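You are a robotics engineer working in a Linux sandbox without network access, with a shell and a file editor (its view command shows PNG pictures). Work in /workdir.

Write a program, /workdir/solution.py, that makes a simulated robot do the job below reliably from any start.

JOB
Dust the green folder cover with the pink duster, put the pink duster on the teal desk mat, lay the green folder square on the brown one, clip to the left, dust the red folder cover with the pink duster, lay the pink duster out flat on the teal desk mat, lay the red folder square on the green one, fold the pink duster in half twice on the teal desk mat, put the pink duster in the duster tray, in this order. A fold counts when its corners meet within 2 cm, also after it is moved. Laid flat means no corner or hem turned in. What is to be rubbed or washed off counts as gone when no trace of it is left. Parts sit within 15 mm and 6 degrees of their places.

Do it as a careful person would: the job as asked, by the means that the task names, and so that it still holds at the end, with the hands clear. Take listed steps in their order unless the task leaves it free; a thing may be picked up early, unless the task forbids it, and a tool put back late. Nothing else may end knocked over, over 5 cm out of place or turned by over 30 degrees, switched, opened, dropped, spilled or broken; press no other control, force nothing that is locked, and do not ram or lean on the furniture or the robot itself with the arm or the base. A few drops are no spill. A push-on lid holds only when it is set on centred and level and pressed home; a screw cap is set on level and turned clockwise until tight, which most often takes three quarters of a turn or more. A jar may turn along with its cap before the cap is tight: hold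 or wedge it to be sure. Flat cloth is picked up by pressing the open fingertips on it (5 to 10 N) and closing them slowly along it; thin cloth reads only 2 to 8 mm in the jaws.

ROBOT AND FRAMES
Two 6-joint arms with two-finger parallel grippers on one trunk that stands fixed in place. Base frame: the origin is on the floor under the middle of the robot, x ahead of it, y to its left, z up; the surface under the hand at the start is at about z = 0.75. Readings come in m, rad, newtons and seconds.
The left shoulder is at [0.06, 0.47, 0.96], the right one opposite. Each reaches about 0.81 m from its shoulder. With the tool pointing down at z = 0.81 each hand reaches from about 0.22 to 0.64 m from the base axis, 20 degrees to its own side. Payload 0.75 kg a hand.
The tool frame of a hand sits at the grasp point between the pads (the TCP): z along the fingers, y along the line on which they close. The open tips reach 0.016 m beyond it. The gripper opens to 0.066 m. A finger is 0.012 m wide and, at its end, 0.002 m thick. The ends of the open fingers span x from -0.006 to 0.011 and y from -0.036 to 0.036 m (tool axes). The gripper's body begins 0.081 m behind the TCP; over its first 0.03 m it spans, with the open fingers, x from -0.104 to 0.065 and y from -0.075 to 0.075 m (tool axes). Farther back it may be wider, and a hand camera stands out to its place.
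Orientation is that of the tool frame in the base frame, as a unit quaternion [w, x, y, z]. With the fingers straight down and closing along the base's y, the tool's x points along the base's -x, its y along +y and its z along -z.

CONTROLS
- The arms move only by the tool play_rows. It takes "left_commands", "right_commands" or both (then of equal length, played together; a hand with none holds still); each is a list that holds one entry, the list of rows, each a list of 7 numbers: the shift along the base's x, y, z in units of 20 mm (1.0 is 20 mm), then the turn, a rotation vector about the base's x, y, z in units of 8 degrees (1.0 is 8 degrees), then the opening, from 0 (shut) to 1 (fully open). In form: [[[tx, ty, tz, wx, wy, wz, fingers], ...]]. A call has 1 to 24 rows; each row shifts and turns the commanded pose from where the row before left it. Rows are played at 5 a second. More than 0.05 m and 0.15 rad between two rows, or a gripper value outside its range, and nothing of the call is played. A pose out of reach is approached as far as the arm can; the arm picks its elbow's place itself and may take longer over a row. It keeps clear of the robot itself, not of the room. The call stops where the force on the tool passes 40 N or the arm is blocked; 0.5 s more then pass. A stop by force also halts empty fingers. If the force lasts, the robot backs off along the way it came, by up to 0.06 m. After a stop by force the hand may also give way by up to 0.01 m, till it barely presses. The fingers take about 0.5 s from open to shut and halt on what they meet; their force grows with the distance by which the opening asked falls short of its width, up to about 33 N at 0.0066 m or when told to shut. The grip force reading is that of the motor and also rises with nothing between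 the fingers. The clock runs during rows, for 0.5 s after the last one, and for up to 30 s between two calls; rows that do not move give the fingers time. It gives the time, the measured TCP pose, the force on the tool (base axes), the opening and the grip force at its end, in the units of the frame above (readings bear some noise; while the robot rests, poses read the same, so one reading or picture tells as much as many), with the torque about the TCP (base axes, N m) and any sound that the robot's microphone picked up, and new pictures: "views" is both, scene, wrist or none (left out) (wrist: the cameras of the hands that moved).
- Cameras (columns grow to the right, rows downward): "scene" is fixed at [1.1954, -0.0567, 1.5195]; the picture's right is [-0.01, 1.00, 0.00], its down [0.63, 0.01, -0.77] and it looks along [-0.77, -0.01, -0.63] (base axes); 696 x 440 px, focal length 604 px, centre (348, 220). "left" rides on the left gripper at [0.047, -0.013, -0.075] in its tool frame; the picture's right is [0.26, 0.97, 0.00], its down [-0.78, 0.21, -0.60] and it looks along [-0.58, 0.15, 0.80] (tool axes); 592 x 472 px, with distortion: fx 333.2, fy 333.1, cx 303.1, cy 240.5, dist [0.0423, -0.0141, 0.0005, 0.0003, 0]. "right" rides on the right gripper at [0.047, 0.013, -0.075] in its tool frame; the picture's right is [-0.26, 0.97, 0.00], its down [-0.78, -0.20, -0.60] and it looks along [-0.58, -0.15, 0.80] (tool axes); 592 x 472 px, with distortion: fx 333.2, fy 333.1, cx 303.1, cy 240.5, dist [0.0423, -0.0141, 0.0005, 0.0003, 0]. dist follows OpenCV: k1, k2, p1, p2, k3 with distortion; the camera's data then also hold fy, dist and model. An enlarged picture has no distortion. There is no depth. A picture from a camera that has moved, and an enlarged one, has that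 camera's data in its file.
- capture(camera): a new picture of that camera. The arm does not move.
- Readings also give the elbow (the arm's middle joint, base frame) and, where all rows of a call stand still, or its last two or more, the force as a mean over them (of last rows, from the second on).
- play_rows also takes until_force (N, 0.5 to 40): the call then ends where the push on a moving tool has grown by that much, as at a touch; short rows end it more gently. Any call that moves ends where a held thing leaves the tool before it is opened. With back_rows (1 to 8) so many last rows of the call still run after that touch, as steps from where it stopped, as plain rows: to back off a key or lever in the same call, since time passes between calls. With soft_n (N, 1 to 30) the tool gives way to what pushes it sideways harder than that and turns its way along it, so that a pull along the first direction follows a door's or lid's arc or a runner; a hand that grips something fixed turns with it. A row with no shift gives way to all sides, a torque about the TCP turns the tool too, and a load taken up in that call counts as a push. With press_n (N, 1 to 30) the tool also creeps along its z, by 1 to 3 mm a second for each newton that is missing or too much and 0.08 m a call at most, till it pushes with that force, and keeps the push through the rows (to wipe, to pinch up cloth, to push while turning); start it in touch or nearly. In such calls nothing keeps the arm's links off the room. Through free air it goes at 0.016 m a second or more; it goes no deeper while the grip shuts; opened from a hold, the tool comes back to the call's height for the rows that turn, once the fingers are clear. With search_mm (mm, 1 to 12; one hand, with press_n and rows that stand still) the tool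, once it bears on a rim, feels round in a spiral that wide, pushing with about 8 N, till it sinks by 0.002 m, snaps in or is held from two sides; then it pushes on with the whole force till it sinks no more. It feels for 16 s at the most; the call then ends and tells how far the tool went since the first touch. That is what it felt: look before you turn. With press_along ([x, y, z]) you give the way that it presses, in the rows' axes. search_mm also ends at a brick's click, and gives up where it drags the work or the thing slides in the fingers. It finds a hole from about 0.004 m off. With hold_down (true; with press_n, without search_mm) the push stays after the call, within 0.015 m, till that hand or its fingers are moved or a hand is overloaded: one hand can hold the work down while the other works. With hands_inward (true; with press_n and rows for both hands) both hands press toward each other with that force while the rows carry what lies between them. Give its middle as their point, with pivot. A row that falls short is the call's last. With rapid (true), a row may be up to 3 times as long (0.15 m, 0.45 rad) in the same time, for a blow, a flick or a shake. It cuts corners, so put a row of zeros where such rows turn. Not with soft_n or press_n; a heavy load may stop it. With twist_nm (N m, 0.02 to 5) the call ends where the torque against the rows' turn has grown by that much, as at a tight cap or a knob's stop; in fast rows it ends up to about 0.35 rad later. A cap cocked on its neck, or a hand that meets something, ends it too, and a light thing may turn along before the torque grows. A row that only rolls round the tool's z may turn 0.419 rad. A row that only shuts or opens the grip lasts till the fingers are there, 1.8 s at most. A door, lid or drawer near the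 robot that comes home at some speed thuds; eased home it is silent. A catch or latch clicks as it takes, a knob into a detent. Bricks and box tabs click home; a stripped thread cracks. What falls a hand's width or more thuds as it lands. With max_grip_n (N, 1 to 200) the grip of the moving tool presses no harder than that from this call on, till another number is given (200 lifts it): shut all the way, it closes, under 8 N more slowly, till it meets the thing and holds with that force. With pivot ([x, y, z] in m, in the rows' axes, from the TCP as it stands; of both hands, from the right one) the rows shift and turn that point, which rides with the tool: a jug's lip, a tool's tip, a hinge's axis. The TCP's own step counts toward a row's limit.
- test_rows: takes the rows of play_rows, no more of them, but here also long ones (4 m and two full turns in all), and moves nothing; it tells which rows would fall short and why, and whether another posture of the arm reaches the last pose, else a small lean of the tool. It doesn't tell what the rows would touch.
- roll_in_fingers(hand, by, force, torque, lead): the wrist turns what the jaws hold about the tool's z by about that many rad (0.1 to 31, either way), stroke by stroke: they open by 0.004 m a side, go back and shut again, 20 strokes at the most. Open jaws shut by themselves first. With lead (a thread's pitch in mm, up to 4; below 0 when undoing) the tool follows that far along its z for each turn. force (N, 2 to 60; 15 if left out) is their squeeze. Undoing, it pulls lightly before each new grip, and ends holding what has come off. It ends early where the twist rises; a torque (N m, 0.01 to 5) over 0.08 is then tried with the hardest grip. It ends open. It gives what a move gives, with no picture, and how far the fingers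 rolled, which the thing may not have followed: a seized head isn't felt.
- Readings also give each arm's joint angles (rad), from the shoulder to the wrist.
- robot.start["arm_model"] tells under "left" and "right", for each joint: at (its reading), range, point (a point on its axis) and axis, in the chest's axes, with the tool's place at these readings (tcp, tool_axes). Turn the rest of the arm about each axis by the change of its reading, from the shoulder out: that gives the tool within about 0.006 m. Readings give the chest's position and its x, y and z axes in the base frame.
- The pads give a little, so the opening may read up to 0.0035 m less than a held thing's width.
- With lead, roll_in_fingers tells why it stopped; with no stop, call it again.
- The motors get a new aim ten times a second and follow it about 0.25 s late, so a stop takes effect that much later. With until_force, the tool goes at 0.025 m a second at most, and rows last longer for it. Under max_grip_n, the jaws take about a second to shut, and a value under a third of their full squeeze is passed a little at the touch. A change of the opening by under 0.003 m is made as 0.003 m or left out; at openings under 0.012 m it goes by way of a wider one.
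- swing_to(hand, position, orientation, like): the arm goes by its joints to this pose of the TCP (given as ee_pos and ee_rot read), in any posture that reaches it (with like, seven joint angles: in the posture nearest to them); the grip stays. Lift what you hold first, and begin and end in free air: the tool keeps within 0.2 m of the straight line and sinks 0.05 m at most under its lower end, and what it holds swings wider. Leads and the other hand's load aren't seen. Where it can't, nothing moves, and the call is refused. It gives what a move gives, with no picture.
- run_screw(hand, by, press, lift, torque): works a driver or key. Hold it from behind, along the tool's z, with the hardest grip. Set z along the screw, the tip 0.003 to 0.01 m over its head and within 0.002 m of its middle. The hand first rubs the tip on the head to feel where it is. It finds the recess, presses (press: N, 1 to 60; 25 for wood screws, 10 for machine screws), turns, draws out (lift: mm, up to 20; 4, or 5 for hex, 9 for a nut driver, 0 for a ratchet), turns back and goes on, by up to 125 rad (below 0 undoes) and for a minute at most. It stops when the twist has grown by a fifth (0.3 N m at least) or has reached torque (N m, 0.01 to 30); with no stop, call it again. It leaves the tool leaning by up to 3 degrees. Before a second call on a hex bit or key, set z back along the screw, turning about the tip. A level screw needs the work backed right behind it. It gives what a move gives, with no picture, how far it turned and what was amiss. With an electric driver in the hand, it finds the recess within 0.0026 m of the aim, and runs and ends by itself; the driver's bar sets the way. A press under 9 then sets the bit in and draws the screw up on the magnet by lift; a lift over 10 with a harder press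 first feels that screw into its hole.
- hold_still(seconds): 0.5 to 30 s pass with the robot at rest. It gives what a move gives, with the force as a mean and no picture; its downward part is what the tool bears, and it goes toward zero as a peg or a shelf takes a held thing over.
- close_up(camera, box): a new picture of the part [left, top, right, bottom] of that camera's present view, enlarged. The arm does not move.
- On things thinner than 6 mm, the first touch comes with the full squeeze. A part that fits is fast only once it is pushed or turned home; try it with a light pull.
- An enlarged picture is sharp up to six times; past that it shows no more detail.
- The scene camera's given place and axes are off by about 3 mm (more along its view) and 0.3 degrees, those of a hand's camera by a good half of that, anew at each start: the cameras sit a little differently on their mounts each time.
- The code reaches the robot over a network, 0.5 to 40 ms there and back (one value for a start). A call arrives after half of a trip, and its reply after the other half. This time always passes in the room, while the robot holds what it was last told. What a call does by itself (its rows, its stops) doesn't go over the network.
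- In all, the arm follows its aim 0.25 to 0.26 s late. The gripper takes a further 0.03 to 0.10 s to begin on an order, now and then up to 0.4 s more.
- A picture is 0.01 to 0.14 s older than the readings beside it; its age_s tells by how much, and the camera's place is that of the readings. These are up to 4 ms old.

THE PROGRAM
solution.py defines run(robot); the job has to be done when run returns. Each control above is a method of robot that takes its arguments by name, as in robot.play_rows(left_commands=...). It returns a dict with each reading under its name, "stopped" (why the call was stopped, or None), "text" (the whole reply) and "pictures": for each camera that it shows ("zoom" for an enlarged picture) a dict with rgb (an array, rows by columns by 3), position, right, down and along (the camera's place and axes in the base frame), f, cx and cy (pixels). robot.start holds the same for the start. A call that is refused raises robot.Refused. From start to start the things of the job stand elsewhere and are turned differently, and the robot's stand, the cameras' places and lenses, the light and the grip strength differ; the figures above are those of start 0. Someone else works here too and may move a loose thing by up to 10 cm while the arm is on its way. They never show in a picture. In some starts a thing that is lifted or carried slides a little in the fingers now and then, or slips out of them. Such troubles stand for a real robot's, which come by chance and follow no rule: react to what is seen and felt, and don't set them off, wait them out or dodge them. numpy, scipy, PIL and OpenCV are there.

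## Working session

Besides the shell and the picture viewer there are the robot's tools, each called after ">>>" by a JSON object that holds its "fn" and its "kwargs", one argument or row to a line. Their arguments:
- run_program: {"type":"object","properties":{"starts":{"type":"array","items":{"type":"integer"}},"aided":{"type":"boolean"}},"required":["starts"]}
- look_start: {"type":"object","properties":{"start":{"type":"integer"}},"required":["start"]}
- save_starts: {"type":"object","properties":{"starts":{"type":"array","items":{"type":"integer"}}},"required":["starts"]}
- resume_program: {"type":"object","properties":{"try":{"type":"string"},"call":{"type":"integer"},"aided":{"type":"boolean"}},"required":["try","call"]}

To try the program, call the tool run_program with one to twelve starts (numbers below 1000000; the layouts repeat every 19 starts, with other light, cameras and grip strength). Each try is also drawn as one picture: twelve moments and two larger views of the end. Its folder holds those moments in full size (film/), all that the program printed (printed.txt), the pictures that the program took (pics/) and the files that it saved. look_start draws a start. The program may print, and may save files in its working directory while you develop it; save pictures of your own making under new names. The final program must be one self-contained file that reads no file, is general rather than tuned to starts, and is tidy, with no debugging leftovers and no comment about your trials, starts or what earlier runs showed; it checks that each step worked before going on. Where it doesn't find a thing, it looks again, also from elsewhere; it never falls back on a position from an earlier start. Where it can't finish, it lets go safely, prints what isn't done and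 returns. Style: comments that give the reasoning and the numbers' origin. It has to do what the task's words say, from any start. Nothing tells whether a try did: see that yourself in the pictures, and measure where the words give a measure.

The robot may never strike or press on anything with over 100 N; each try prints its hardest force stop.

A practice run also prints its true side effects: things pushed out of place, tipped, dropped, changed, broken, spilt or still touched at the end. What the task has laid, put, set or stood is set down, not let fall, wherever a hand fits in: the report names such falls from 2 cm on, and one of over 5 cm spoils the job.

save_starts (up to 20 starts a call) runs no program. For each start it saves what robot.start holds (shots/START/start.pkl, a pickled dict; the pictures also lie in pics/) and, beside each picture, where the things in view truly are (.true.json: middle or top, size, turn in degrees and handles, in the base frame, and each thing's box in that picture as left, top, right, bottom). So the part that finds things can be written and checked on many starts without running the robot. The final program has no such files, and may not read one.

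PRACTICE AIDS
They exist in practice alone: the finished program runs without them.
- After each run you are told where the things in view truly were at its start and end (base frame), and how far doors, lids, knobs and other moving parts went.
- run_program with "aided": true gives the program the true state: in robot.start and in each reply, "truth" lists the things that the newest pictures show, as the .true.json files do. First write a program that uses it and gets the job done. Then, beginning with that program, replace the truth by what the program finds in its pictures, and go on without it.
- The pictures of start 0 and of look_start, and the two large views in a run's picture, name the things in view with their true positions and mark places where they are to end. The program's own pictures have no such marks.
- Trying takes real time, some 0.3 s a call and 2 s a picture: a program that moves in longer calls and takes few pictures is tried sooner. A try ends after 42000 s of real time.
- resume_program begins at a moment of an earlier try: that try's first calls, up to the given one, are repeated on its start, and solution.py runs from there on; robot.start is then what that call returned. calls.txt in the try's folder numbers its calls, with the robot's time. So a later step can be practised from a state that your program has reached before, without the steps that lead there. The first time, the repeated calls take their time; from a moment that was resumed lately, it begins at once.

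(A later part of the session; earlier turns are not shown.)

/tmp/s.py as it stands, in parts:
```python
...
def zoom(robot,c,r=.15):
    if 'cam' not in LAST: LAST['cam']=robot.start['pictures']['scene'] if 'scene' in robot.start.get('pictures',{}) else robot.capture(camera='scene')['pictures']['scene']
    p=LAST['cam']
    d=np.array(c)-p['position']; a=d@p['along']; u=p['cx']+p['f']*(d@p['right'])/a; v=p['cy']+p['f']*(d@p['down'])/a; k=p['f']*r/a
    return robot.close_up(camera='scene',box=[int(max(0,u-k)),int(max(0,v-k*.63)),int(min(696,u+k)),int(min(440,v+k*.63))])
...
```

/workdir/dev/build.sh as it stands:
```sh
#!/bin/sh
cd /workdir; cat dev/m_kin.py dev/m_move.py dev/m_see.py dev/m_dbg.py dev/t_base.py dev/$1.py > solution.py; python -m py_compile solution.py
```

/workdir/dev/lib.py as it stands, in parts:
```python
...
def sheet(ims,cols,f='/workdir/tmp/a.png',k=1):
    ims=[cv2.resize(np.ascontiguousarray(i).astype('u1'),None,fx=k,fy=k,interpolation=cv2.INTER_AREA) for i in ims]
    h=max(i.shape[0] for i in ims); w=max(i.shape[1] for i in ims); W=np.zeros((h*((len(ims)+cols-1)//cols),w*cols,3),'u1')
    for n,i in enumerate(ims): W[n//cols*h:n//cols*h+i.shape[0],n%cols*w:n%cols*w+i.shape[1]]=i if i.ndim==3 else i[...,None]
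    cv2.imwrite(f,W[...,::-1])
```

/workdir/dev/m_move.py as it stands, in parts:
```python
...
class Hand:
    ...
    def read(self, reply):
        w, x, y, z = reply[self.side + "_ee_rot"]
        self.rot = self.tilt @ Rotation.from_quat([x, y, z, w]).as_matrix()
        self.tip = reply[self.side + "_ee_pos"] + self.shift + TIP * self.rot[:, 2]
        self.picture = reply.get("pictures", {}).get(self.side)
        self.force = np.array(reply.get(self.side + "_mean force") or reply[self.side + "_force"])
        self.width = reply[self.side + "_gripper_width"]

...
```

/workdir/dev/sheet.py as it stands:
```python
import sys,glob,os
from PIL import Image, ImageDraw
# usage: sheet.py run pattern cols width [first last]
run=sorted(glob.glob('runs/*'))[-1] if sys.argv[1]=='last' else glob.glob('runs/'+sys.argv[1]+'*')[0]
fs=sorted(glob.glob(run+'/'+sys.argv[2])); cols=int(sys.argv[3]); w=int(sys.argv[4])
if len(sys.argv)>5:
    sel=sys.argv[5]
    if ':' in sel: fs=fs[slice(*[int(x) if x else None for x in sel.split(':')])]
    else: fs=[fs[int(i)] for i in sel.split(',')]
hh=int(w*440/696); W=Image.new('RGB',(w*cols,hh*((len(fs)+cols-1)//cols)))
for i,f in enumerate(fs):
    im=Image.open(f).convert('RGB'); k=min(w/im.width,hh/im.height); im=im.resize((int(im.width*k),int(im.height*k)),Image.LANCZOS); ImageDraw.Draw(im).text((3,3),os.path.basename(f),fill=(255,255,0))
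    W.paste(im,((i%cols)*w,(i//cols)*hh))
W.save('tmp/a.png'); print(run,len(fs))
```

>>> {"fn": "run_program", "kwargs": {
  "starts": [0,1,2,3,5,6,7,8,9,16],
  "aided": true
}}

```text
start 0: the program ran to its end; ended at 78 s after 65 calls; force stops 0; side effects: none; picture: runs/010_start0/film.png
truly, at the start (base frame, m): pink duster middle [0.499, -0.087, 0.759], its own corners [[0.365, 0.058, 0.758], [0.364, -0.234, 0.757], [0.633, -0.233, 0.757], [0.633, 0.045, 0.757]], 99% lying open; green folder cover middle [0.439, 0.236, 0.812], turned to -0.0 degrees (shut 0.0, open 182.0); teal desk mat top [0.499, -0.087, 0.754], turned -90.0 degrees; green folder middle [0.444, 0.249, 0.806], turned -92.0 degrees; red folder cover middle [0.44, 0.264, 0.798], turned to -0.0 degrees (shut 0.0, open 182.0); red folder middle [0.446, 0.277, 0.792], turned -93.0 degrees; teal desk mat middle [0.499, -0.087, 0.752], turned -90.0 degrees
truly, at the end (base frame, m): pink duster middle [0.4, -0.13, 0.767], its own corners [[0.326, -0.191, 0.756], [0.352, -0.205, 0.773], [0.342, -0.194, 0.771], [0.361, -0.225, 0.757]], 28% lying open; green folder cover middle [0.439, 0.236, 0.812], turned to -0.0 degrees (shut 0.0, open 182.0); teal desk mat top [0.499, -0.087, 0.754], turned -90.0 degrees; green folder middle [0.444, 0.249, 0.806], turned -92.0 degrees; red folder cover middle [0.44, 0.264, 0.798], turned to -0.0 degrees (shut 0.0, open 182.0); red folder middle [0.446, 0.277, 0.792], turned -93.0 degrees; brown folder cover middle [0.475, -0.439, 0.777], turned to -0.0 degrees (shut 0.0, open 182.0); brown folder middle [0.48, -0.425, 0.771], turned -89.0 degrees; grey folder cover middle [0.475, -0.439, 0.763], turned to -0.0 degrees (shut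 0.0, open 182.0); grey folder middle [0.48, -0.425, 0.757], turned -90.0 degrees
truly, parts that move: green folder cover turns from 0 (shut) to 182 (open) degrees: -0 at the start, -0 to -0 on the way, -0 at the end; red folder cover turns from 0 (shut) to 182 (open) degrees: -0 at the start, -0 to -0 on the way, -0 at the end; brown folder cover turns from 0 (shut) to 182 (open) degrees: -0 at the start, -0 to -0 on the way, -0 at the end; grey folder cover turns from 0 (shut) to 182 (open) degrees: -0 at the start, -0 to -0 on the way, -0 at the end; stationery drawer slides from 0 (shut) to 270 (open) mm: 0 at the start, 0 to 0 on the way, 0 at the end
49

start 1: the program ran to its end; ended at 73 s after 58 calls; force stops 0; side effects: none; picture: runs/010_start1/film.png
truly, at the start (base frame, m): pink duster middle [0.489, -0.089, 0.759], its own corners [[0.357, 0.059, 0.758], [0.351, -0.233, 0.757], [0.62, -0.237, 0.757], [0.625, 0.042, 0.757]], 98% lying open; green folder cover middle [0.44, 0.258, 0.812], turned to -0.0 degrees (shut 0.0, open 182.0); teal desk mat top [0.489, -0.088, 0.754], turned -91.0 degrees; green folder middle [0.444, 0.271, 0.806], turned -86.0 degrees; red folder cover middle [0.439, 0.286, 0.798], turned to -0.0 degrees (shut 0.0, open 182.0); red folder middle [0.443, 0.299, 0.792], turned -87.0 degrees; duster tray middle [0.444, 0.284, 0.767], turned -87.0 degrees; teal desk mat middle [0.489, -0.088, 0.752], turned -91.0 degrees
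truly, at the end (base frame, m): pink duster middle [0.423, -0.127, 0.766], its own corners [[0.357, -0.194, 0.757], [0.366, -0.19, 0.777], [0.369, -0.191, 0.772], [0.365, -0.214, 0.757]], 28% lying open; green folder cover middle [0.44, 0.258, 0.812], turned to -0.0 degrees (shut 0.0, open 182.0); teal desk mat top [0.489, -0.088, 0.754], turned -91.0 degrees; green folder middle [0.444, 0.271, 0.806], turned -86.0 degrees; red folder middle [0.443, 0.299, 0.792], turned -87.0 degrees; brown folder cover middle [0.475, -0.439, 0.777], turned to -0.0 degrees (shut 0.0, open 182.0); brown folder middle [0.48, -0.425, 0.771], turned -89.0 degrees; grey folder cover middle [0.475, -0.439, 0.763], turned to -0.0 degrees (shut 0.0, open 182.0); duster tray middle [0.444, 0.284, 0.767], turned -87.0 degrees; grey folder middle [0.48, -0.425, 0.757], turned -90.0 degrees
truly, parts that move: green folder cover turns from 0 (shut) to 182 (open) degrees: -0 at the start, -0 to -0 on the way, -0 at the end; red folder cover turns from 0 (shut) to 182 (open) degrees: -0 at the start, -0 to -0 on the way, -0 at the end; brown folder cover turns from 0 (shut) to 182 (open) degrees: -0 at the start, -0 to -0 on the way, -0 at the end; grey folder cover turns from 0 (shut) to 182 (open) degrees: -0 at the start, -0 to -0 on the way, -0 at the end; stationery drawer slides from 0 (shut) to 270 (open) mm: 0 at the start, 0 to 0 on the way, 0 at the end
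24

start 2: the program ran to its end; ended at 78 s after 65 calls; force stops 0; side effects: none; picture: runs/010_start2/film.png
truly, at the start (base frame, m): pink duster middle [0.48, -0.085, 0.759], its own corners [[0.346, 0.06, 0.758], [0.345, -0.232, 0.757], [0.614, -0.231, 0.757], [0.614, 0.047, 0.757]], 98% lying open; green folder cover middle [0.458, 0.258, 0.812], turned to -0.0 degrees (shut 0.0, open 182.0); teal desk mat top [0.48, -0.085, 0.754], turned -90.0 degrees; green folder middle [0.463, 0.272, 0.806], turned -89.0 degrees; red folder cover middle [0.458, 0.286, 0.798], turned to -0.0 degrees (shut 0.0, open 182.0); red folder middle [0.463, 0.3, 0.792], turned -90.0 degrees; teal desk mat middle [0.48, -0.085, 0.752], turned -90.0 degrees; stationery drawer middle [0.414, 0.0, 0.637], slid to 0.0 (shut 0.0, open 0.27); duster tray middle [0.463, 0.284, 0.767], turned -90.0 degrees
truly, at the end (base frame, m): pink duster middle [0.368, -0.135, 0.768], its own corners [[0.299, -0.207, 0.754], [0.307, -0.187, 0.779], [0.306, -0.181, 0.774], [0.31, -0.223, 0.756]], 26% lying open; green folder cover middle [0.458, 0.258, 0.812], turned to -0.0 degrees (shut 0.0, open 182.0); teal desk mat top [0.48, -0.085, 0.754], turned -90.0 degrees; green folder middle [0.463, 0.272, 0.806], turned -89.0 degrees; red folder middle [0.463, 0.3, 0.792], turned -90.0 degrees; brown folder cover middle [0.475, -0.439, 0.777], turned to -0.0 degrees (shut 0.0, open 182.0); brown folder middle [0.48, -0.425, 0.771], turned -89.0 degrees; grey folder cover middle [0.475, -0.439, 0.763], turned to -0.0 degrees (shut 0.0, open 182.0); grey folder middle [0.48, -0.425, 0.757], turned -90.0 degrees; duster tray middle [0.463, 0.284, 0.767], turned -90.0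 degrees; teal desk mat middle [0.48, -0.085, 0.752], turned -90.0 degrees
truly, parts that move: green folder cover turns from 0 (shut) to 182 (open) degrees: -0 at the start, -0 to -0 on the way, -0 at the end; red folder cover turns from 0 (shut) to 182 (open) degrees: -0 at the start, -0 to -0 on the way, -0 at the end; stationery drawer slides from 0 (shut) to 270 (open) mm: 0 at the start, 0 to 0 on the way, 0 at the end; brown folder cover turns from 0 (shut) to 182 (open) degrees: -0 at the start, -0 to -0 on the way, -0 at the end; grey folder cover turns from 0 (shut) to 182 (open) degrees: -0 at the start, -0 to -0 on the way, -0 at the end
42

start 3: the program ran to its end; ended at 79 s after 65 calls; force stops 0; side effects: none; picture: runs/010_start3/film.png
truly, at the start (base frame, m): pink duster middle [0.441, -0.138, 0.759], its own corners [[0.302, 0.002, 0.758], [0.312, -0.29, 0.757], [0.581, -0.279, 0.757], [0.57, -0.001, 0.757]], 98% lying open; green folder cover middle [0.432, 0.202, 0.812], turned to -0.0 degrees (shut 0.0, open 182.0); teal desk mat top [0.441, -0.138, 0.754], turned -88.0 degrees; green folder middle [0.436, 0.216, 0.806], turned -85.0 degrees; red folder cover middle [0.43, 0.23, 0.798], turned to -0.0 degrees (shut 0.0, open 182.0); red folder middle [0.434, 0.244, 0.792], turned -86.0 degrees; teal desk mat middle [0.441, -0.138, 0.752], turned -88.0 degrees; index card middle [0.66, 0.27, 0.751], turned -87.0 degrees
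truly, at the end (base frame, m): pink duster middle [0.324, -0.173, 0.766], its own corners [[0.25, -0.228, 0.753], [0.264, -0.237, 0.778], [0.261, -0.232, 0.771], [0.264, -0.262, 0.753]], 29% lying open; green folder cover middle [0.432, 0.202, 0.812], turned to -0.0 degrees (shut 0.0, open 182.0); teal desk mat top [0.441, -0.138, 0.754], turned -88.0 degrees; green folder middle [0.436, 0.216, 0.806], turned -85.0 degrees; red folder cover middle [0.43, 0.23, 0.798], turned to -0.0 degrees (shut 0.0, open 182.0); red folder middle [0.434, 0.244, 0.792], turned -86.0 degrees; brown folder cover middle [0.425, -0.489, 0.777], turned to -0.0 degrees (shut 0.0, open 182.0); brown folder middle [0.43, -0.475, 0.771], turned -89.0 degrees; grey folder cover middle [0.425, -0.489, 0.763], turned to -0.0 degrees (shut 0.0, open 182.0); grey folder middle [0.43, -0.475, 0.757], turned -90.0 degrees; teal desk mat middle [0.441, -0.138, 0.752], turned -88.0 degrees
truly, parts that move: green folder cover turns from 0 (shut) to 182 (open) degrees: -0 at the start, -0 to -0 on the way, -0 at the end; red folder cover turns from 0 (shut) to 182 (open) degrees: -0 at the start, -0 to -0 on the way, -0 at the end; brown folder cover turns from 0 (shut) to 182 (open) degrees: -0 at the start, -0 to -0 on the way, -0 at the end; grey folder cover turns from 0 (shut) to 182 (open) degrees: -0 at the start, -0 to -0 on the way, -0 at the end
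37

start 5: the program ran to its end; ended at 79 s after 63 calls; force stops 0; side effects: none; picture: runs/010_start5/film.png
truly, at the start (base frame, m): pink duster middle [0.47, -0.14, 0.759], its own corners [[0.334, 0.003, 0.758], [0.337, -0.288, 0.757], [0.606, -0.283, 0.757], [0.602, -0.005, 0.757]], 99% lying open; green folder cover middle [0.395, 0.174, 0.812], turned to -0.0 degrees (shut 0.0, open 182.0); teal desk mat top [0.47, -0.14, 0.754], turned -89.0 degrees; green folder middle [0.399, 0.188, 0.806], turned -90.0 degrees; red folder cover middle [0.395, 0.202, 0.798], turned to -0.0 degrees (shut 0.0, open 182.0); red folder middle [0.4, 0.216, 0.792], turned -91.0 degrees; teal desk mat middle [0.47, -0.14, 0.752], turned -89.0 degrees; duster tray middle [0.4, 0.2, 0.767], turned -91.0 degrees; stationery drawer middle [0.364, -0.05, 0.637], slid to 0.0 (shut 0.0, open 0.27)
truly, at the end (base frame, m): pink duster middle [0.37, -0.073, 0.767], its own corners [[0.309, -0.022, 0.762], [0.319, 0.023, 0.757], [0.312, -0.005, 0.776], [0.306, -0.006, 0.757]], 28% lying open; green folder cover middle [0.395, 0.174, 0.812], turned to -0.0 degrees (shut 0.0, open 182.0); teal desk mat top [0.47, -0.139, 0.754], turned -89.0 degrees; green folder middle [0.399, 0.188, 0.806], turned -90.0 degrees; red folder cover middle [0.395, 0.202, 0.798], turned to -0.0 degrees (shut 0.0, open 182.0); red folder middle [0.4, 0.216, 0.792], turned -91.0 degrees; brown folder cover middle [0.425, -0.489, 0.777], turned to -0.0 degrees (shut 0.0, open 182.0); brown folder middle [0.43, -0.475, 0.771], turned -89.0 degrees; grey folder cover middle [0.425, -0.489, 0.763], turned to -0.0 degrees (shut 0.0, open 182.0); grey folder middle [0.43,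 -0.475, 0.757], turned -90.0 degrees; duster tray middle [0.4, 0.2, 0.767], turned -91.0 degrees; teal desk mat middle [0.47, -0.139, 0.752], turned -89.0 degrees
truly, parts that move: green folder cover turns from 0 (shut) to 182 (open) degrees: -0 at the start, -0 to -0 on the way, -0 at the end; red folder cover turns from 0 (shut) to 182 (open) degrees: -0 at the start, -0 to -0 on the way, -0 at the end; stationery drawer slides from 0 (shut) to 270 (open) mm: 0 at the start, 0 to 0 on the way, 0 at the end; brown folder cover turns from 0 (shut) to 182 (open) degrees: -0 at the start, -0 to -0 on the way, -0 at the end; grey folder cover turns from 0 (shut) to 182 (open) degrees: -0 at the start, -0 to -0 on the way, -0 at the end
46

start 6: the program ran to its end; ended at 73 s after 65 calls; force stops 0; side effects: none; picture: runs/010_start6/film.png
truly, at the start (base frame, m): pink duster middle [0.458, -0.195, 0.759], its own corners [[0.322, -0.052, 0.758], [0.326, -0.343, 0.757], [0.595, -0.338, 0.757], [0.59, -0.06, 0.757]], 99% lying open; green folder cover middle [0.406, 0.157, 0.812], turned to -0.0 degrees (shut 0.0, open 182.0); teal desk mat top [0.458, -0.195, 0.754], turned -89.0 degrees; green folder middle [0.411, 0.171, 0.806], turned -91.0 degrees; red folder cover middle [0.407, 0.185, 0.798], turned to -0.0 degrees (shut 0.0, open 182.0); red folder middle [0.413, 0.199, 0.792], turned -92.0 degrees; duster tray middle [0.412, 0.183, 0.767], turned -92.0 degrees; teal desk mat middle [0.458, -0.195, 0.752], turned -89.0 degrees
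truly, at the end (base frame, m): pink duster middle [0.345, -0.235, 0.769], its own corners [[0.274, -0.302, 0.754], [0.287, -0.292, 0.781], [0.285, -0.291, 0.769], [0.286, -0.318, 0.765]], 27% lying open; green folder cover middle [0.406, 0.157, 0.812], turned to -0.0 degrees (shut 0.0, open 182.0); teal desk mat top [0.458, -0.195, 0.754], turned -89.0 degrees; green folder middle [0.411, 0.171, 0.806], turned -91.0 degrees; red folder cover middle [0.407, 0.185, 0.798], turned to -0.0 degrees (shut 0.0, open 182.0); red folder middle [0.413, 0.199, 0.792], turned -92.0 degrees; brown folder middle [0.43, -0.525, 0.771], turned -89.0 degrees; brown folder cover middle [0.425, -0.539, 0.777], turned to -0.0 degrees (shut 0.0, open 182.0); grey folder middle [0.43, -0.525, 0.757], turned -90.0 degrees; grey folder cover middle [0.425, -0.539, 0.763], turned to -0.0 degrees (shut 0.0, open 182.0); teal desk mat middle [0.458, -0.195, 0.752], turned -89.0 degrees
truly, parts that move: green folder cover turns from 0 (shut) to 182 (open) degrees: -0 at the start, -0 to -0 on the way, -0 at the end; red folder cover turns from 0 (shut) to 182 (open) degrees: -0 at the start, -0 to -0 on the way, -0 at the end; brown folder cover turns from 0 (shut) to 182 (open) degrees: -0 at the start, -0 to -0 on the way, -0 at the end; grey folder cover turns from 0 (shut) to 182 (open) degrees: -0 at the start, -0 to -0 on the way, -0 at the end
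27

start 7: the program ran to its end; ended at 60 s after 51 calls; force stops 0; side effects: none; picture: runs/010_start7/film.png
truly, at the start (base frame, m): pink duster middle [0.48, -0.085, 0.759], its own corners [[0.346, 0.06, 0.758], [0.345, -0.232, 0.757], [0.614, -0.231, 0.757], [0.614, 0.047, 0.757]], 98% lying open; green folder cover middle [0.454, 0.238, 0.812], turned to -0.0 degrees (shut 0.0, open 182.0); teal desk mat top [0.48, -0.085, 0.754], turned -90.0 degrees; green folder middle [0.458, 0.252, 0.806], turned -89.0 degrees; red folder cover middle [0.454, 0.266, 0.798], turned to -0.0 degrees (shut 0.0, open 182.0); red folder middle [0.458, 0.28, 0.792], turned -90.0 degrees; teal desk mat middle [0.48, -0.085, 0.752], turned -90.0 degrees; duster tray middle [0.458, 0.264, 0.767], turned -90.0 degrees; brown folder middle [0.48, -0.425, 0.771], turned -89.0 degrees; grey folder middle [0.48, -0.425, 0.757], turned -90.0 degrees
truly, at the end (base frame, m): pink duster middle [0.461, -0.142, 0.77], its own corners [[0.527, -0.216, 0.757], [0.51, -0.217, 0.781], [0.504, -0.212, 0.77], [0.503, -0.232, 0.757]], 26% lying open; green folder cover middle [0.454, 0.238, 0.812], turned to -0.0 degrees (shut 0.0, open 182.0); teal desk mat top [0.48, -0.085, 0.754], turned -90.0 degrees; green folder middle [0.458, 0.252, 0.806], turned -89.0 degrees; red folder cover middle [0.454, 0.266, 0.798], turned to -0.0 degrees (shut 0.0, open 182.0); red folder middle [0.458, 0.28, 0.792], turned -90.0 degrees; brown folder cover middle [0.475, -0.439, 0.777], turned to -0.0 degrees (shut 0.0, open 182.0); brown folder middle [0.48, -0.425, 0.771], turned -89.0 degrees; grey folder cover middle [0.475, -0.439, 0.763], turned to -0.0 degrees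 (shut 0.0, open 182.0); grey folder middle [0.48, -0.425, 0.757], turned -90.0 degrees; duster tray middle [0.458, 0.264, 0.767], turned -90.0 degrees
truly, parts that move: green folder cover turns from 0 (shut) to 182 (open) degrees: -0 at the start, -0 to -0 on the way, -0 at the end; red folder cover turns from 0 (shut) to 182 (open) degrees: -0 at the start, -0 to -0 on the way, -0 at the end; brown folder cover turns from 0 (shut) to 182 (open) degrees: -0 at the start, -0 to -0 on the way, -0 at the end; grey folder cover turns from 0 (shut) to 182 (open) degrees: -0 at the start, -0 to -0 on the way, -0 at the end
29

start 8: the program ran to its end; ended at 59 s after 56 calls; force stops 0; side effects: none; picture: runs/010_start8/film.png
truly, at the start (base frame, m): pink duster middle [0.497, -0.086, 0.759], its own corners [[0.362, 0.058, 0.758], [0.363, -0.234, 0.757], [0.633, -0.23, 0.757], [0.63, 0.048, 0.757]], 98% lying open; green folder cover middle [0.435, 0.213, 0.812], turned to -0.0 degrees (shut 0.0, open 182.0); teal desk mat top [0.497, -0.086, 0.754], turned -90.0 degrees; green folder middle [0.439, 0.227, 0.806], turned -86.0 degrees; red folder cover middle [0.434, 0.241, 0.798], turned to -0.0 degrees (shut 0.0, open 182.0); red folder middle [0.438, 0.255, 0.792], turned -87.0 degrees; teal desk mat middle [0.497, -0.086, 0.752], turned -90.0 degrees; duster tray middle [0.438, 0.239, 0.767], turned -87.0 degrees; brown folder middle [0.48, -0.425, 0.771], turned -89.0 degrees; grey folder middle [0.48, -0.425, 0.757], turned -90.0 degrees
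truly, at the end (base frame, m): pink duster middle [0.5, -0.014, 0.77], its own corners [[0.565, 0.037, 0.763], [0.545, 0.085, 0.767], [0.546, 0.061, 0.781], [0.549, 0.051, 0.758]], 27% lying open; green folder cover middle [0.435, 0.213, 0.812], turned to -0.0 degrees (shut 0.0, open 182.0); teal desk mat top [0.497, -0.086, 0.754], turned -90.0 degrees; green folder middle [0.439, 0.227, 0.806], turned -86.0 degrees; red folder cover middle [0.434, 0.241, 0.798], turned to -0.0 degrees (shut 0.0, open 182.0); red folder middle [0.438, 0.255, 0.792], turned -87.0 degrees; brown folder cover middle [0.475, -0.439, 0.777], turned to -0.0 degrees (shut 0.0, open 182.0); brown folder middle [0.48, -0.425, 0.771], turned -89.0 degrees; grey folder cover middle [0.475, -0.439, 0.763], turned to -0.0 degrees (shut 0.0, open 182.0); grey folder middle [0.48, -0.425, 0.757], turned -90.0 degrees; duster tray middle [0.438, 0.239, 0.767], turned -87.0 degrees
truly, parts that move: green folder cover turns from 0 (shut) to 182 (open) degrees: -0 at the start, -0 to -0 on the way, -0 at the end; red folder cover turns from 0 (shut) to 182 (open) degrees: -0 at the start, -0 to -0 on the way, -0 at the end; brown folder cover turns from 0 (shut) to 182 (open) degrees: -0 at the start, -0 to -0 on the way, -0 at the end; grey folder cover turns from 0 (shut) to 182 (open) degrees: -0 at the start, -0 to -0 on the way, -0 at the end
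52

start 9: the program ran to its end; ended at 71 s after 63 calls; force stops 0; side effects: none; picture: runs/010_start9/film.png
truly, at the start (base frame, m): pink duster middle [0.449, -0.194, 0.759], its own corners [[0.31, -0.054, 0.758], [0.319, -0.345, 0.757], [0.588, -0.335, 0.757], [0.578, -0.057, 0.757]], 98% lying open; green folder cover middle [0.447, 0.15, 0.812], turned to -0.0 degrees (shut 0.0, open 182.0); teal desk mat top [0.449, -0.194, 0.754], turned -88.0 degrees; green folder middle [0.451, 0.164, 0.806], turned -85.0 degrees; red folder cover middle [0.445, 0.178, 0.798], turned to -0.0 degrees (shut 0.0, open 182.0); red folder middle [0.448, 0.192, 0.792], turned -86.0 degrees; teal desk mat middle [0.449, -0.194, 0.752], turned -88.0 degrees
truly, at the end (base frame, m): pink duster middle [0.433, -0.13, 0.768], its own corners [[0.509, -0.086, 0.762], [0.486, -0.032, 0.757], [0.477, -0.06, 0.77], [0.501, -0.079, 0.757]], 28% lying open; green folder cover middle [0.447, 0.15, 0.812], turned to -0.0 degrees (shut 0.0, open 182.0); teal desk mat top [0.449, -0.194, 0.754], turned -88.0 degrees; green folder middle [0.451, 0.164, 0.806], turned -85.0 degrees; red folder cover middle [0.445, 0.178, 0.798], turned to -0.0 degrees (shut 0.0, open 182.0); red folder middle [0.448, 0.192, 0.792], turned -86.0 degrees; brown folder middle [0.43, -0.525, 0.771], turned -89.0 degrees; brown folder cover middle [0.425, -0.539, 0.777], turned to -0.0 degrees (shut 0.0, open 182.0); grey folder middle [0.43, -0.525, 0.757], turned -90.0 degrees; grey folder cover middle [0.425, -0.539, 0.763], turned to -0.0 degrees (shut 0.0, open 182.0); teal desk mat middle [0.449, -0.194, 0.752], turned -88.0 degrees
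truly, parts that move: green folder cover turns from 0 (shut) to 182 (open) degrees: -0 at the start, -0 to -0 on the way, -0 at the end; red folder cover turns from 0 (shut) to 182 (open) degrees: -0 at the start, -0 to -0 on the way, -0 at the end; brown folder cover turns from 0 (shut) to 182 (open) degrees: -0 at the start, -0 to -0 on the way, -0 at the end; grey folder cover turns from 0 (shut) to 182 (open) degrees: -0 at the start, -0 to -0 on the way, -0 at the end
59

start 16: the program ran to its end; ended at 78 s after 65 calls; force stops 0; side effects: none; picture: runs/010_start16/film.png
truly, at the start (base frame, m): pink duster middle [0.479, -0.088, 0.759], its own corners [[0.344, 0.056, 0.758], [0.346, -0.236, 0.757], [0.615, -0.231, 0.757], [0.612, 0.047, 0.757]], 100% lying open; green folder cover middle [0.419, 0.259, 0.812], turned to -0.0 degrees (shut 0.0, open 182.0); teal desk mat top [0.479, -0.087, 0.754], turned -89.0 degrees; green folder middle [0.424, 0.273, 0.806], turned -89.0 degrees; red folder cover middle [0.419, 0.287, 0.798], turned to -0.0 degrees (shut 0.0, open 182.0); red folder middle [0.424, 0.301, 0.792], turned -90.0 degrees; duster tray middle [0.424, 0.285, 0.767], turned -90.0 degrees; teal desk mat middle [0.479, -0.087, 0.752], turned -89.0 degrees; index card middle [0.66, 0.32, 0.751], turned -87.0 degrees
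truly, at the end (base frame, m): pink duster middle [0.4, -0.137, 0.767], its own corners [[0.325, -0.209, 0.757], [0.362, -0.216, 0.773], [0.363, -0.205, 0.772], [0.372, -0.234, 0.757]], 30% lying open; green folder cover middle [0.419, 0.259, 0.812], turned to -0.0 degrees (shut 0.0, open 182.0); teal desk mat top [0.479, -0.087, 0.754], turned -89.0 degrees; green folder middle [0.424, 0.273, 0.806], turned -89.0 degrees; red folder middle [0.424, 0.301, 0.792], turned -90.0 degrees; brown folder cover middle [0.425, -0.439, 0.777], turned to -0.0 degrees (shut 0.0, open 182.0); brown folder middle [0.43, -0.425, 0.771], turned -89.0 degrees; grey folder cover middle [0.425, -0.439, 0.763], turned to -0.0 degrees (shut 0.0, open 182.0); grey folder middle [0.43, -0.425, 0.757], turned -90.0 degrees; duster tray middle [0.424, 0.285, 0.767], turned -90.0 degrees
truly, parts that move: green folder cover turns from 0 (shut) to 182 (open) degrees: -0 at the start, -0 to -0 on the way, -0 at the end; red folder cover turns from 0 (shut) to 182 (open) degrees: -0 at the start, -0 to -0 on the way, -0 at the end; brown folder cover turns from 0 (shut) to 182 (open) degrees: -0 at the start, -0 to -0 on the way, -0 at the end; grey folder cover turns from 0 (shut) to 182 (open) degrees: -0 at the start, -0 to -0 on the way, -0 at the end
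53
```

```bash
cd /workdir
for s in 0 1 2 3 5 6 7 8 9 16; do echo "== $s $(grep -hE '## (widths|gaps|nudged \[-?[0-9]+,)' runs/010_start$s/trace.txt | sed 's/## //; s/, / /g; s/widths/w/; s/nudged/N/' | tr '\n' '|' | cut -c1-420)"; done; python dev/sheet.py 010_start1 'pics/*zoom.png' 5 340
```

```text
== 0 w [4.0 3.1]|gaps1 [15 2 5] [7 9 6]|N [-15 -2 0] [-10 2 -1] 765 [11.5 -6.6  3.7]|gaps1 [8 1 8] [7 9 6]|N [-7 -9 0] [-8 -6 -1] 763 [8.6 6.9 2.6]|gaps1 [8 1 8] [5 3 6]|w [4.2]|gaps2 [[-19 13 -8] [7 -1 9] [-3 10 7] [16 -21 -7]] 49|
== 1 w [3.2 2.8]|gaps1 [7 -3 7] [5 2 5]|N [-7 3 0] [-4 4 -3] 762 [ 8.6 -9.6  1.2]|gaps1 [5 0 7] [5 3 5]|w [3.6]|gaps2 [[-7 3 -9] [2 7 11] [5 6 6] [1 -17 -9]] 24|
== 2 w [5.6 4.2]|gaps1 [10 0 9] [3 5 6]|N [-10 0 0] [-7 1 -3] 760 [ 8.4 -7.1  0. ]|gaps1 [1 0 6] [4 6 6]|N [-4 -6 0] [-5 -4 -3] 760 [7.7 7.6 0.7]|gaps1 [0 0 6] [0 4 6]|w [10.4]|gaps2 [[-7 -8 -12] [2 12 13] [1 18 8] [5 -24 -10]] 42|
== 3 w [4.8 2.4]|gaps1 [17 -3 5] [14 2 4]|N [-17 3 0] [-11 7 -1] 766 [ 9.2 -8.   2.8]|gaps1 [1 -5 8] [15 2 4]|N [-15 -2 0] [-14 -1 -2] 762 [9.  4.5 0.3]|gaps1 [1 -5 8] [6 2 6]|w [3.3]|gaps2 [[-10 12 -11] [4 3 14] [1 8 7] [4 -22 -11]] 37|
== 5 w [2.9 2.4]|gaps1 [9 -2 7] [10 0 5]|N [-9 2 0] [-7 3 -4] 758 [ 7.7 -8.1 -0.5]|gaps1 [4 -3 7] [11 0 5]|N [-11 0 0] [-11 -1 -1] 762 [7.9 2.9 1.9]|gaps1 [4 -3 6] [1 0 6]|w [4.0]|gaps2 [[-3 -20 -1] [8 26 -6] [1 -3 13] [-6 -4 -6]] 46|
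== 6 w [4.1 3.8]|gaps1 [28 0 4] [7 4 6]|N [-28 0 0] [-21 4 -3] 761 [ 10.9 -11.6   1.8]|gaps1 [7 4 8] [3 7 7]|N [-3 -7 0] [-1 -2 0] 763 [5.9 7.  2.1]|gaps1 [7 4 7] [2 4 6]|w [8.6]|gaps2 [[-9 -1 -13] [4 9 14] [2 10 2] [3 -17 -2]] 27|
== 7 w [3.5 2.4]|gaps1 [5 -4 7] [3 0 13]|w [4.2]|gaps2 [[16 3 -9] [-1 2 15] [-7 7 4] [-8 -13 -9]] 29|
== 8 w [2.3 2.3]|gaps1 [18 -2 6] [5 -1 13]|N [-18 2 0] [-14 5 0] 763 [ 13.6 -10.5   1.5]|gaps1 [12 1 6] [5 -1 13]|w [3.9]|gaps2 [[14 -22 -4] [-6 27 0] [-5 3 14] [-2 -8 -9]] 52|
== 9 w [2.4 3.1]|gaps1 [24 -11 4] [29 8 11]|N [-24 11 0] [-22 13 0] 767 [ 10.7 -10.7  -1. ]|gaps1 [15 -6 3] [29 9 9]|N [-29 -9 0] [-29 -10 -2] 761 [10.6  3.3 -0.3]|gaps1 [12 -5 3] [19 3 12]|w [3.1]|gaps2 [[16 -22 0] [-7 32 -5] [-16 4 8] [8 -15 -5]] 59|
== 16 w [4.6 2.6]|gaps1 [10 1 5] [-6 6 6]|N [-10 -1 0] [-6 2 -2] 764 [ 6.2 -2.8  3.4]|gaps1 [-13 -6 5] [-4 6 6]|N [4 -6 0] [0 0 0] 765 [0.2 4.9 8.8]|gaps1 [-13 -6 5] [-5 5 6]|w [9.4]|gaps2 [[-31 7 -8] [6 0 8] [7 11 7] [16 -18 -8]] 53|
runs/010_start16 20
```

View /workdir/tmp/a.png

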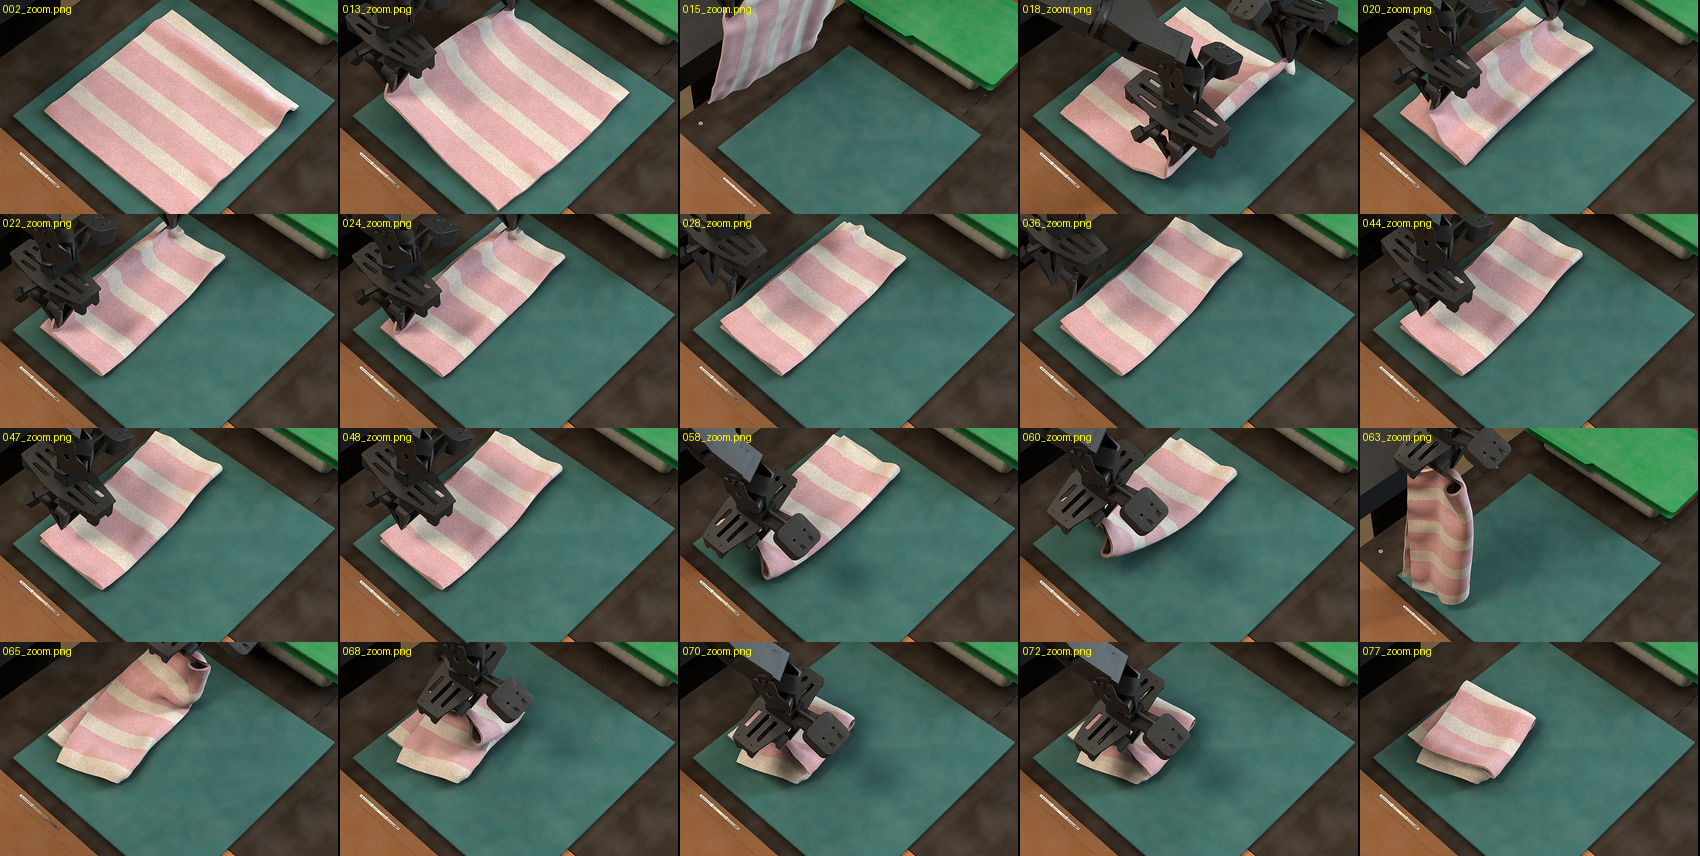

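```bash
cd /workdir; sed -i "s#glob.glob('runs/'+sys.argv\[1\]+'\*')\[0\]#'runs/'+sys.argv[1]#" dev/sheet.py; for s in 8 5; do grep -hE '##|# (off|drift|cal)' runs/010_start$s/trace.txt | cut -c1-100 | tail -22; done; python - <<'E'
exec(open('dev/lib.py').read())
ims=[]
for s in (8,5):
    fs=sorted(glob.glob(f'runs/010_start{s}/pics/*zoom.png'))[-7:]; fs=[fs[i] for i in (0,2,4,5,6)]
    ims+=[cv2.resize(cv2.imread(f)[40:400,110:590,::-1],(340,255)) for f in fs]
    fs=sorted(glob.glob(f'runs/010_start{s}/pics/*right.png'))[-8:]; fs=[fs[i] for i in (0,1,4,6,7)]
    ims+=[cv2.resize(cv2.imread(f)[:444,:,::-1],(340,255)) for f in fs]
sheet(ims,5)
E
```

```text
# off right [4, 0, 2]
## opened [[556 58 763] [555 -235 774] [552 -235 757] [552 57 756]] 0.5 0.774
## fold1 [[577 52 763] [557 -236 770] [552 -235 757] [559 54 757]] 0.5 0.773
## gaps1 [18, -2, 6] [5, -1, 13]
## nudged [-18, 2, 0] [-14, 5, 0] 763 [ 13.6 -10.5   1.5]
## nudged [[552 61 763] [557 -236 770] [552 -235 757] [540 60 757]] 0.5 0.781
## gaps1 [12, 1, 6] [5, -1, 13]
## strip [[552 61 763] [557 -236 770] [552 -235 757] [540 60 757]] 0.5 0.781
## look [[552 61 763] [557 -236 770] [552 -235 757] [540 60 757]] 0.5 0.781
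# cal right 42 [1, 0, 0] [-0.1 -0.8  0.2]
# off right [0, 0, 3] [ 0.1  0.1 -0.1]
# drift right [5, -2, 2]
## after [[564 40 763] [551 -241 798] [545 -240 774] [548 55 759]] 0.5 0.801
## widths [3.9]
## test [[565 36 763] [554 -231 847] [547 -232 822] [549 51 759]] 0.46 0.85
## over2 [[565 36 763] [555 -4 832] [549 -5 813] [549 51 759]] 0.25 0.832
## low2 [[565 36 763] [547 -9 821] [541 -9 803] [549 51 759]] 0.25 0.821
## down2 [[565 36 763] [555 -6 814] [549 -8 795] [549 51 760]] 0.25 0.814
# off right [3, 1, 5]
## opened [[565 36 762] [567 0 804] [552 -6 797] [549 51 759]] 0.25 0.81
## fold2 [[565 37 763] [545 85 767] [546 61 781] [549 51 758]] 0.27 0.806
## gaps2 [[14, -22, -4], [-6, 27, 0], [-5, 3, 14], [-2, -8, -9]] 52
## gaps1 [9, -2, 7] [10, 0, 5]
## nudged [-9, 2, 0] [-7, 3, -4] 758 [ 7.7 -8.1 -0.5]
## nudged [[310 7 766] [322 -286 764] [311 -286 759] [306 10 759]] 0.52 0.773
## gaps1 [4, -3, 7] [11, 0, 5]
## nudged [-11, 0, 0] [-11, -1, -1] 762 [7.9 2.9 1.9]
## nudged [[310 7 765] [312 -286 765] [311 -286 759] [306 10 759]] 0.51 0.772
## gaps1 [4, -3, 6] [1, 0, 6]
## strip [[310 7 765] [312 -286 765] [311 -286 759] [306 10 759]] 0.51 0.772
## look [[310 7 765] [312 -286 765] [311 -286 759] [306 10 759]] 0.51 0.772
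# cal right 63 [-2, 7, 2] [ 1.2 -0.2  1.2]
# off right [3, -2, 5] [ 0.1 -0.6 -0.8]
# drift right [6, -3, 0]
## after [[311 -10 765] [308 -291 806] [304 -285 789] [307 6 758]] 0.5 0.811
## widths [4.0]
## test [[310 -22 765] [311 -285 857] [307 -279 839] [306 -6 758]] 0.46 0.861
## over2 [[310 -22 765] [317 -33 838] [314 -37 817] [306 -6 758]] 0.24 0.838
## low2 [[310 -22 765] [312 -42 816] [314 -41 804] [306 -6 758]] 0.24 0.819
## down2 [[310 -22 765] [313 -45 813] [315 -42 803] [306 -6 758]] 0.24 0.817
# off right [-1, 2, 5]
## opened [[310 -22 764] [315 2 804] [315 -10 792] [306 -6 758]] 0.24 0.818
## fold2 [[309 -22 762] [319 23 757] [312 -5 776] [306 -6 757]] 0.28 0.79
## gaps2 [[-3, -20, -1], [8, 26, -6], [1, -3, 13], [-6, -4, -6]] 46
```

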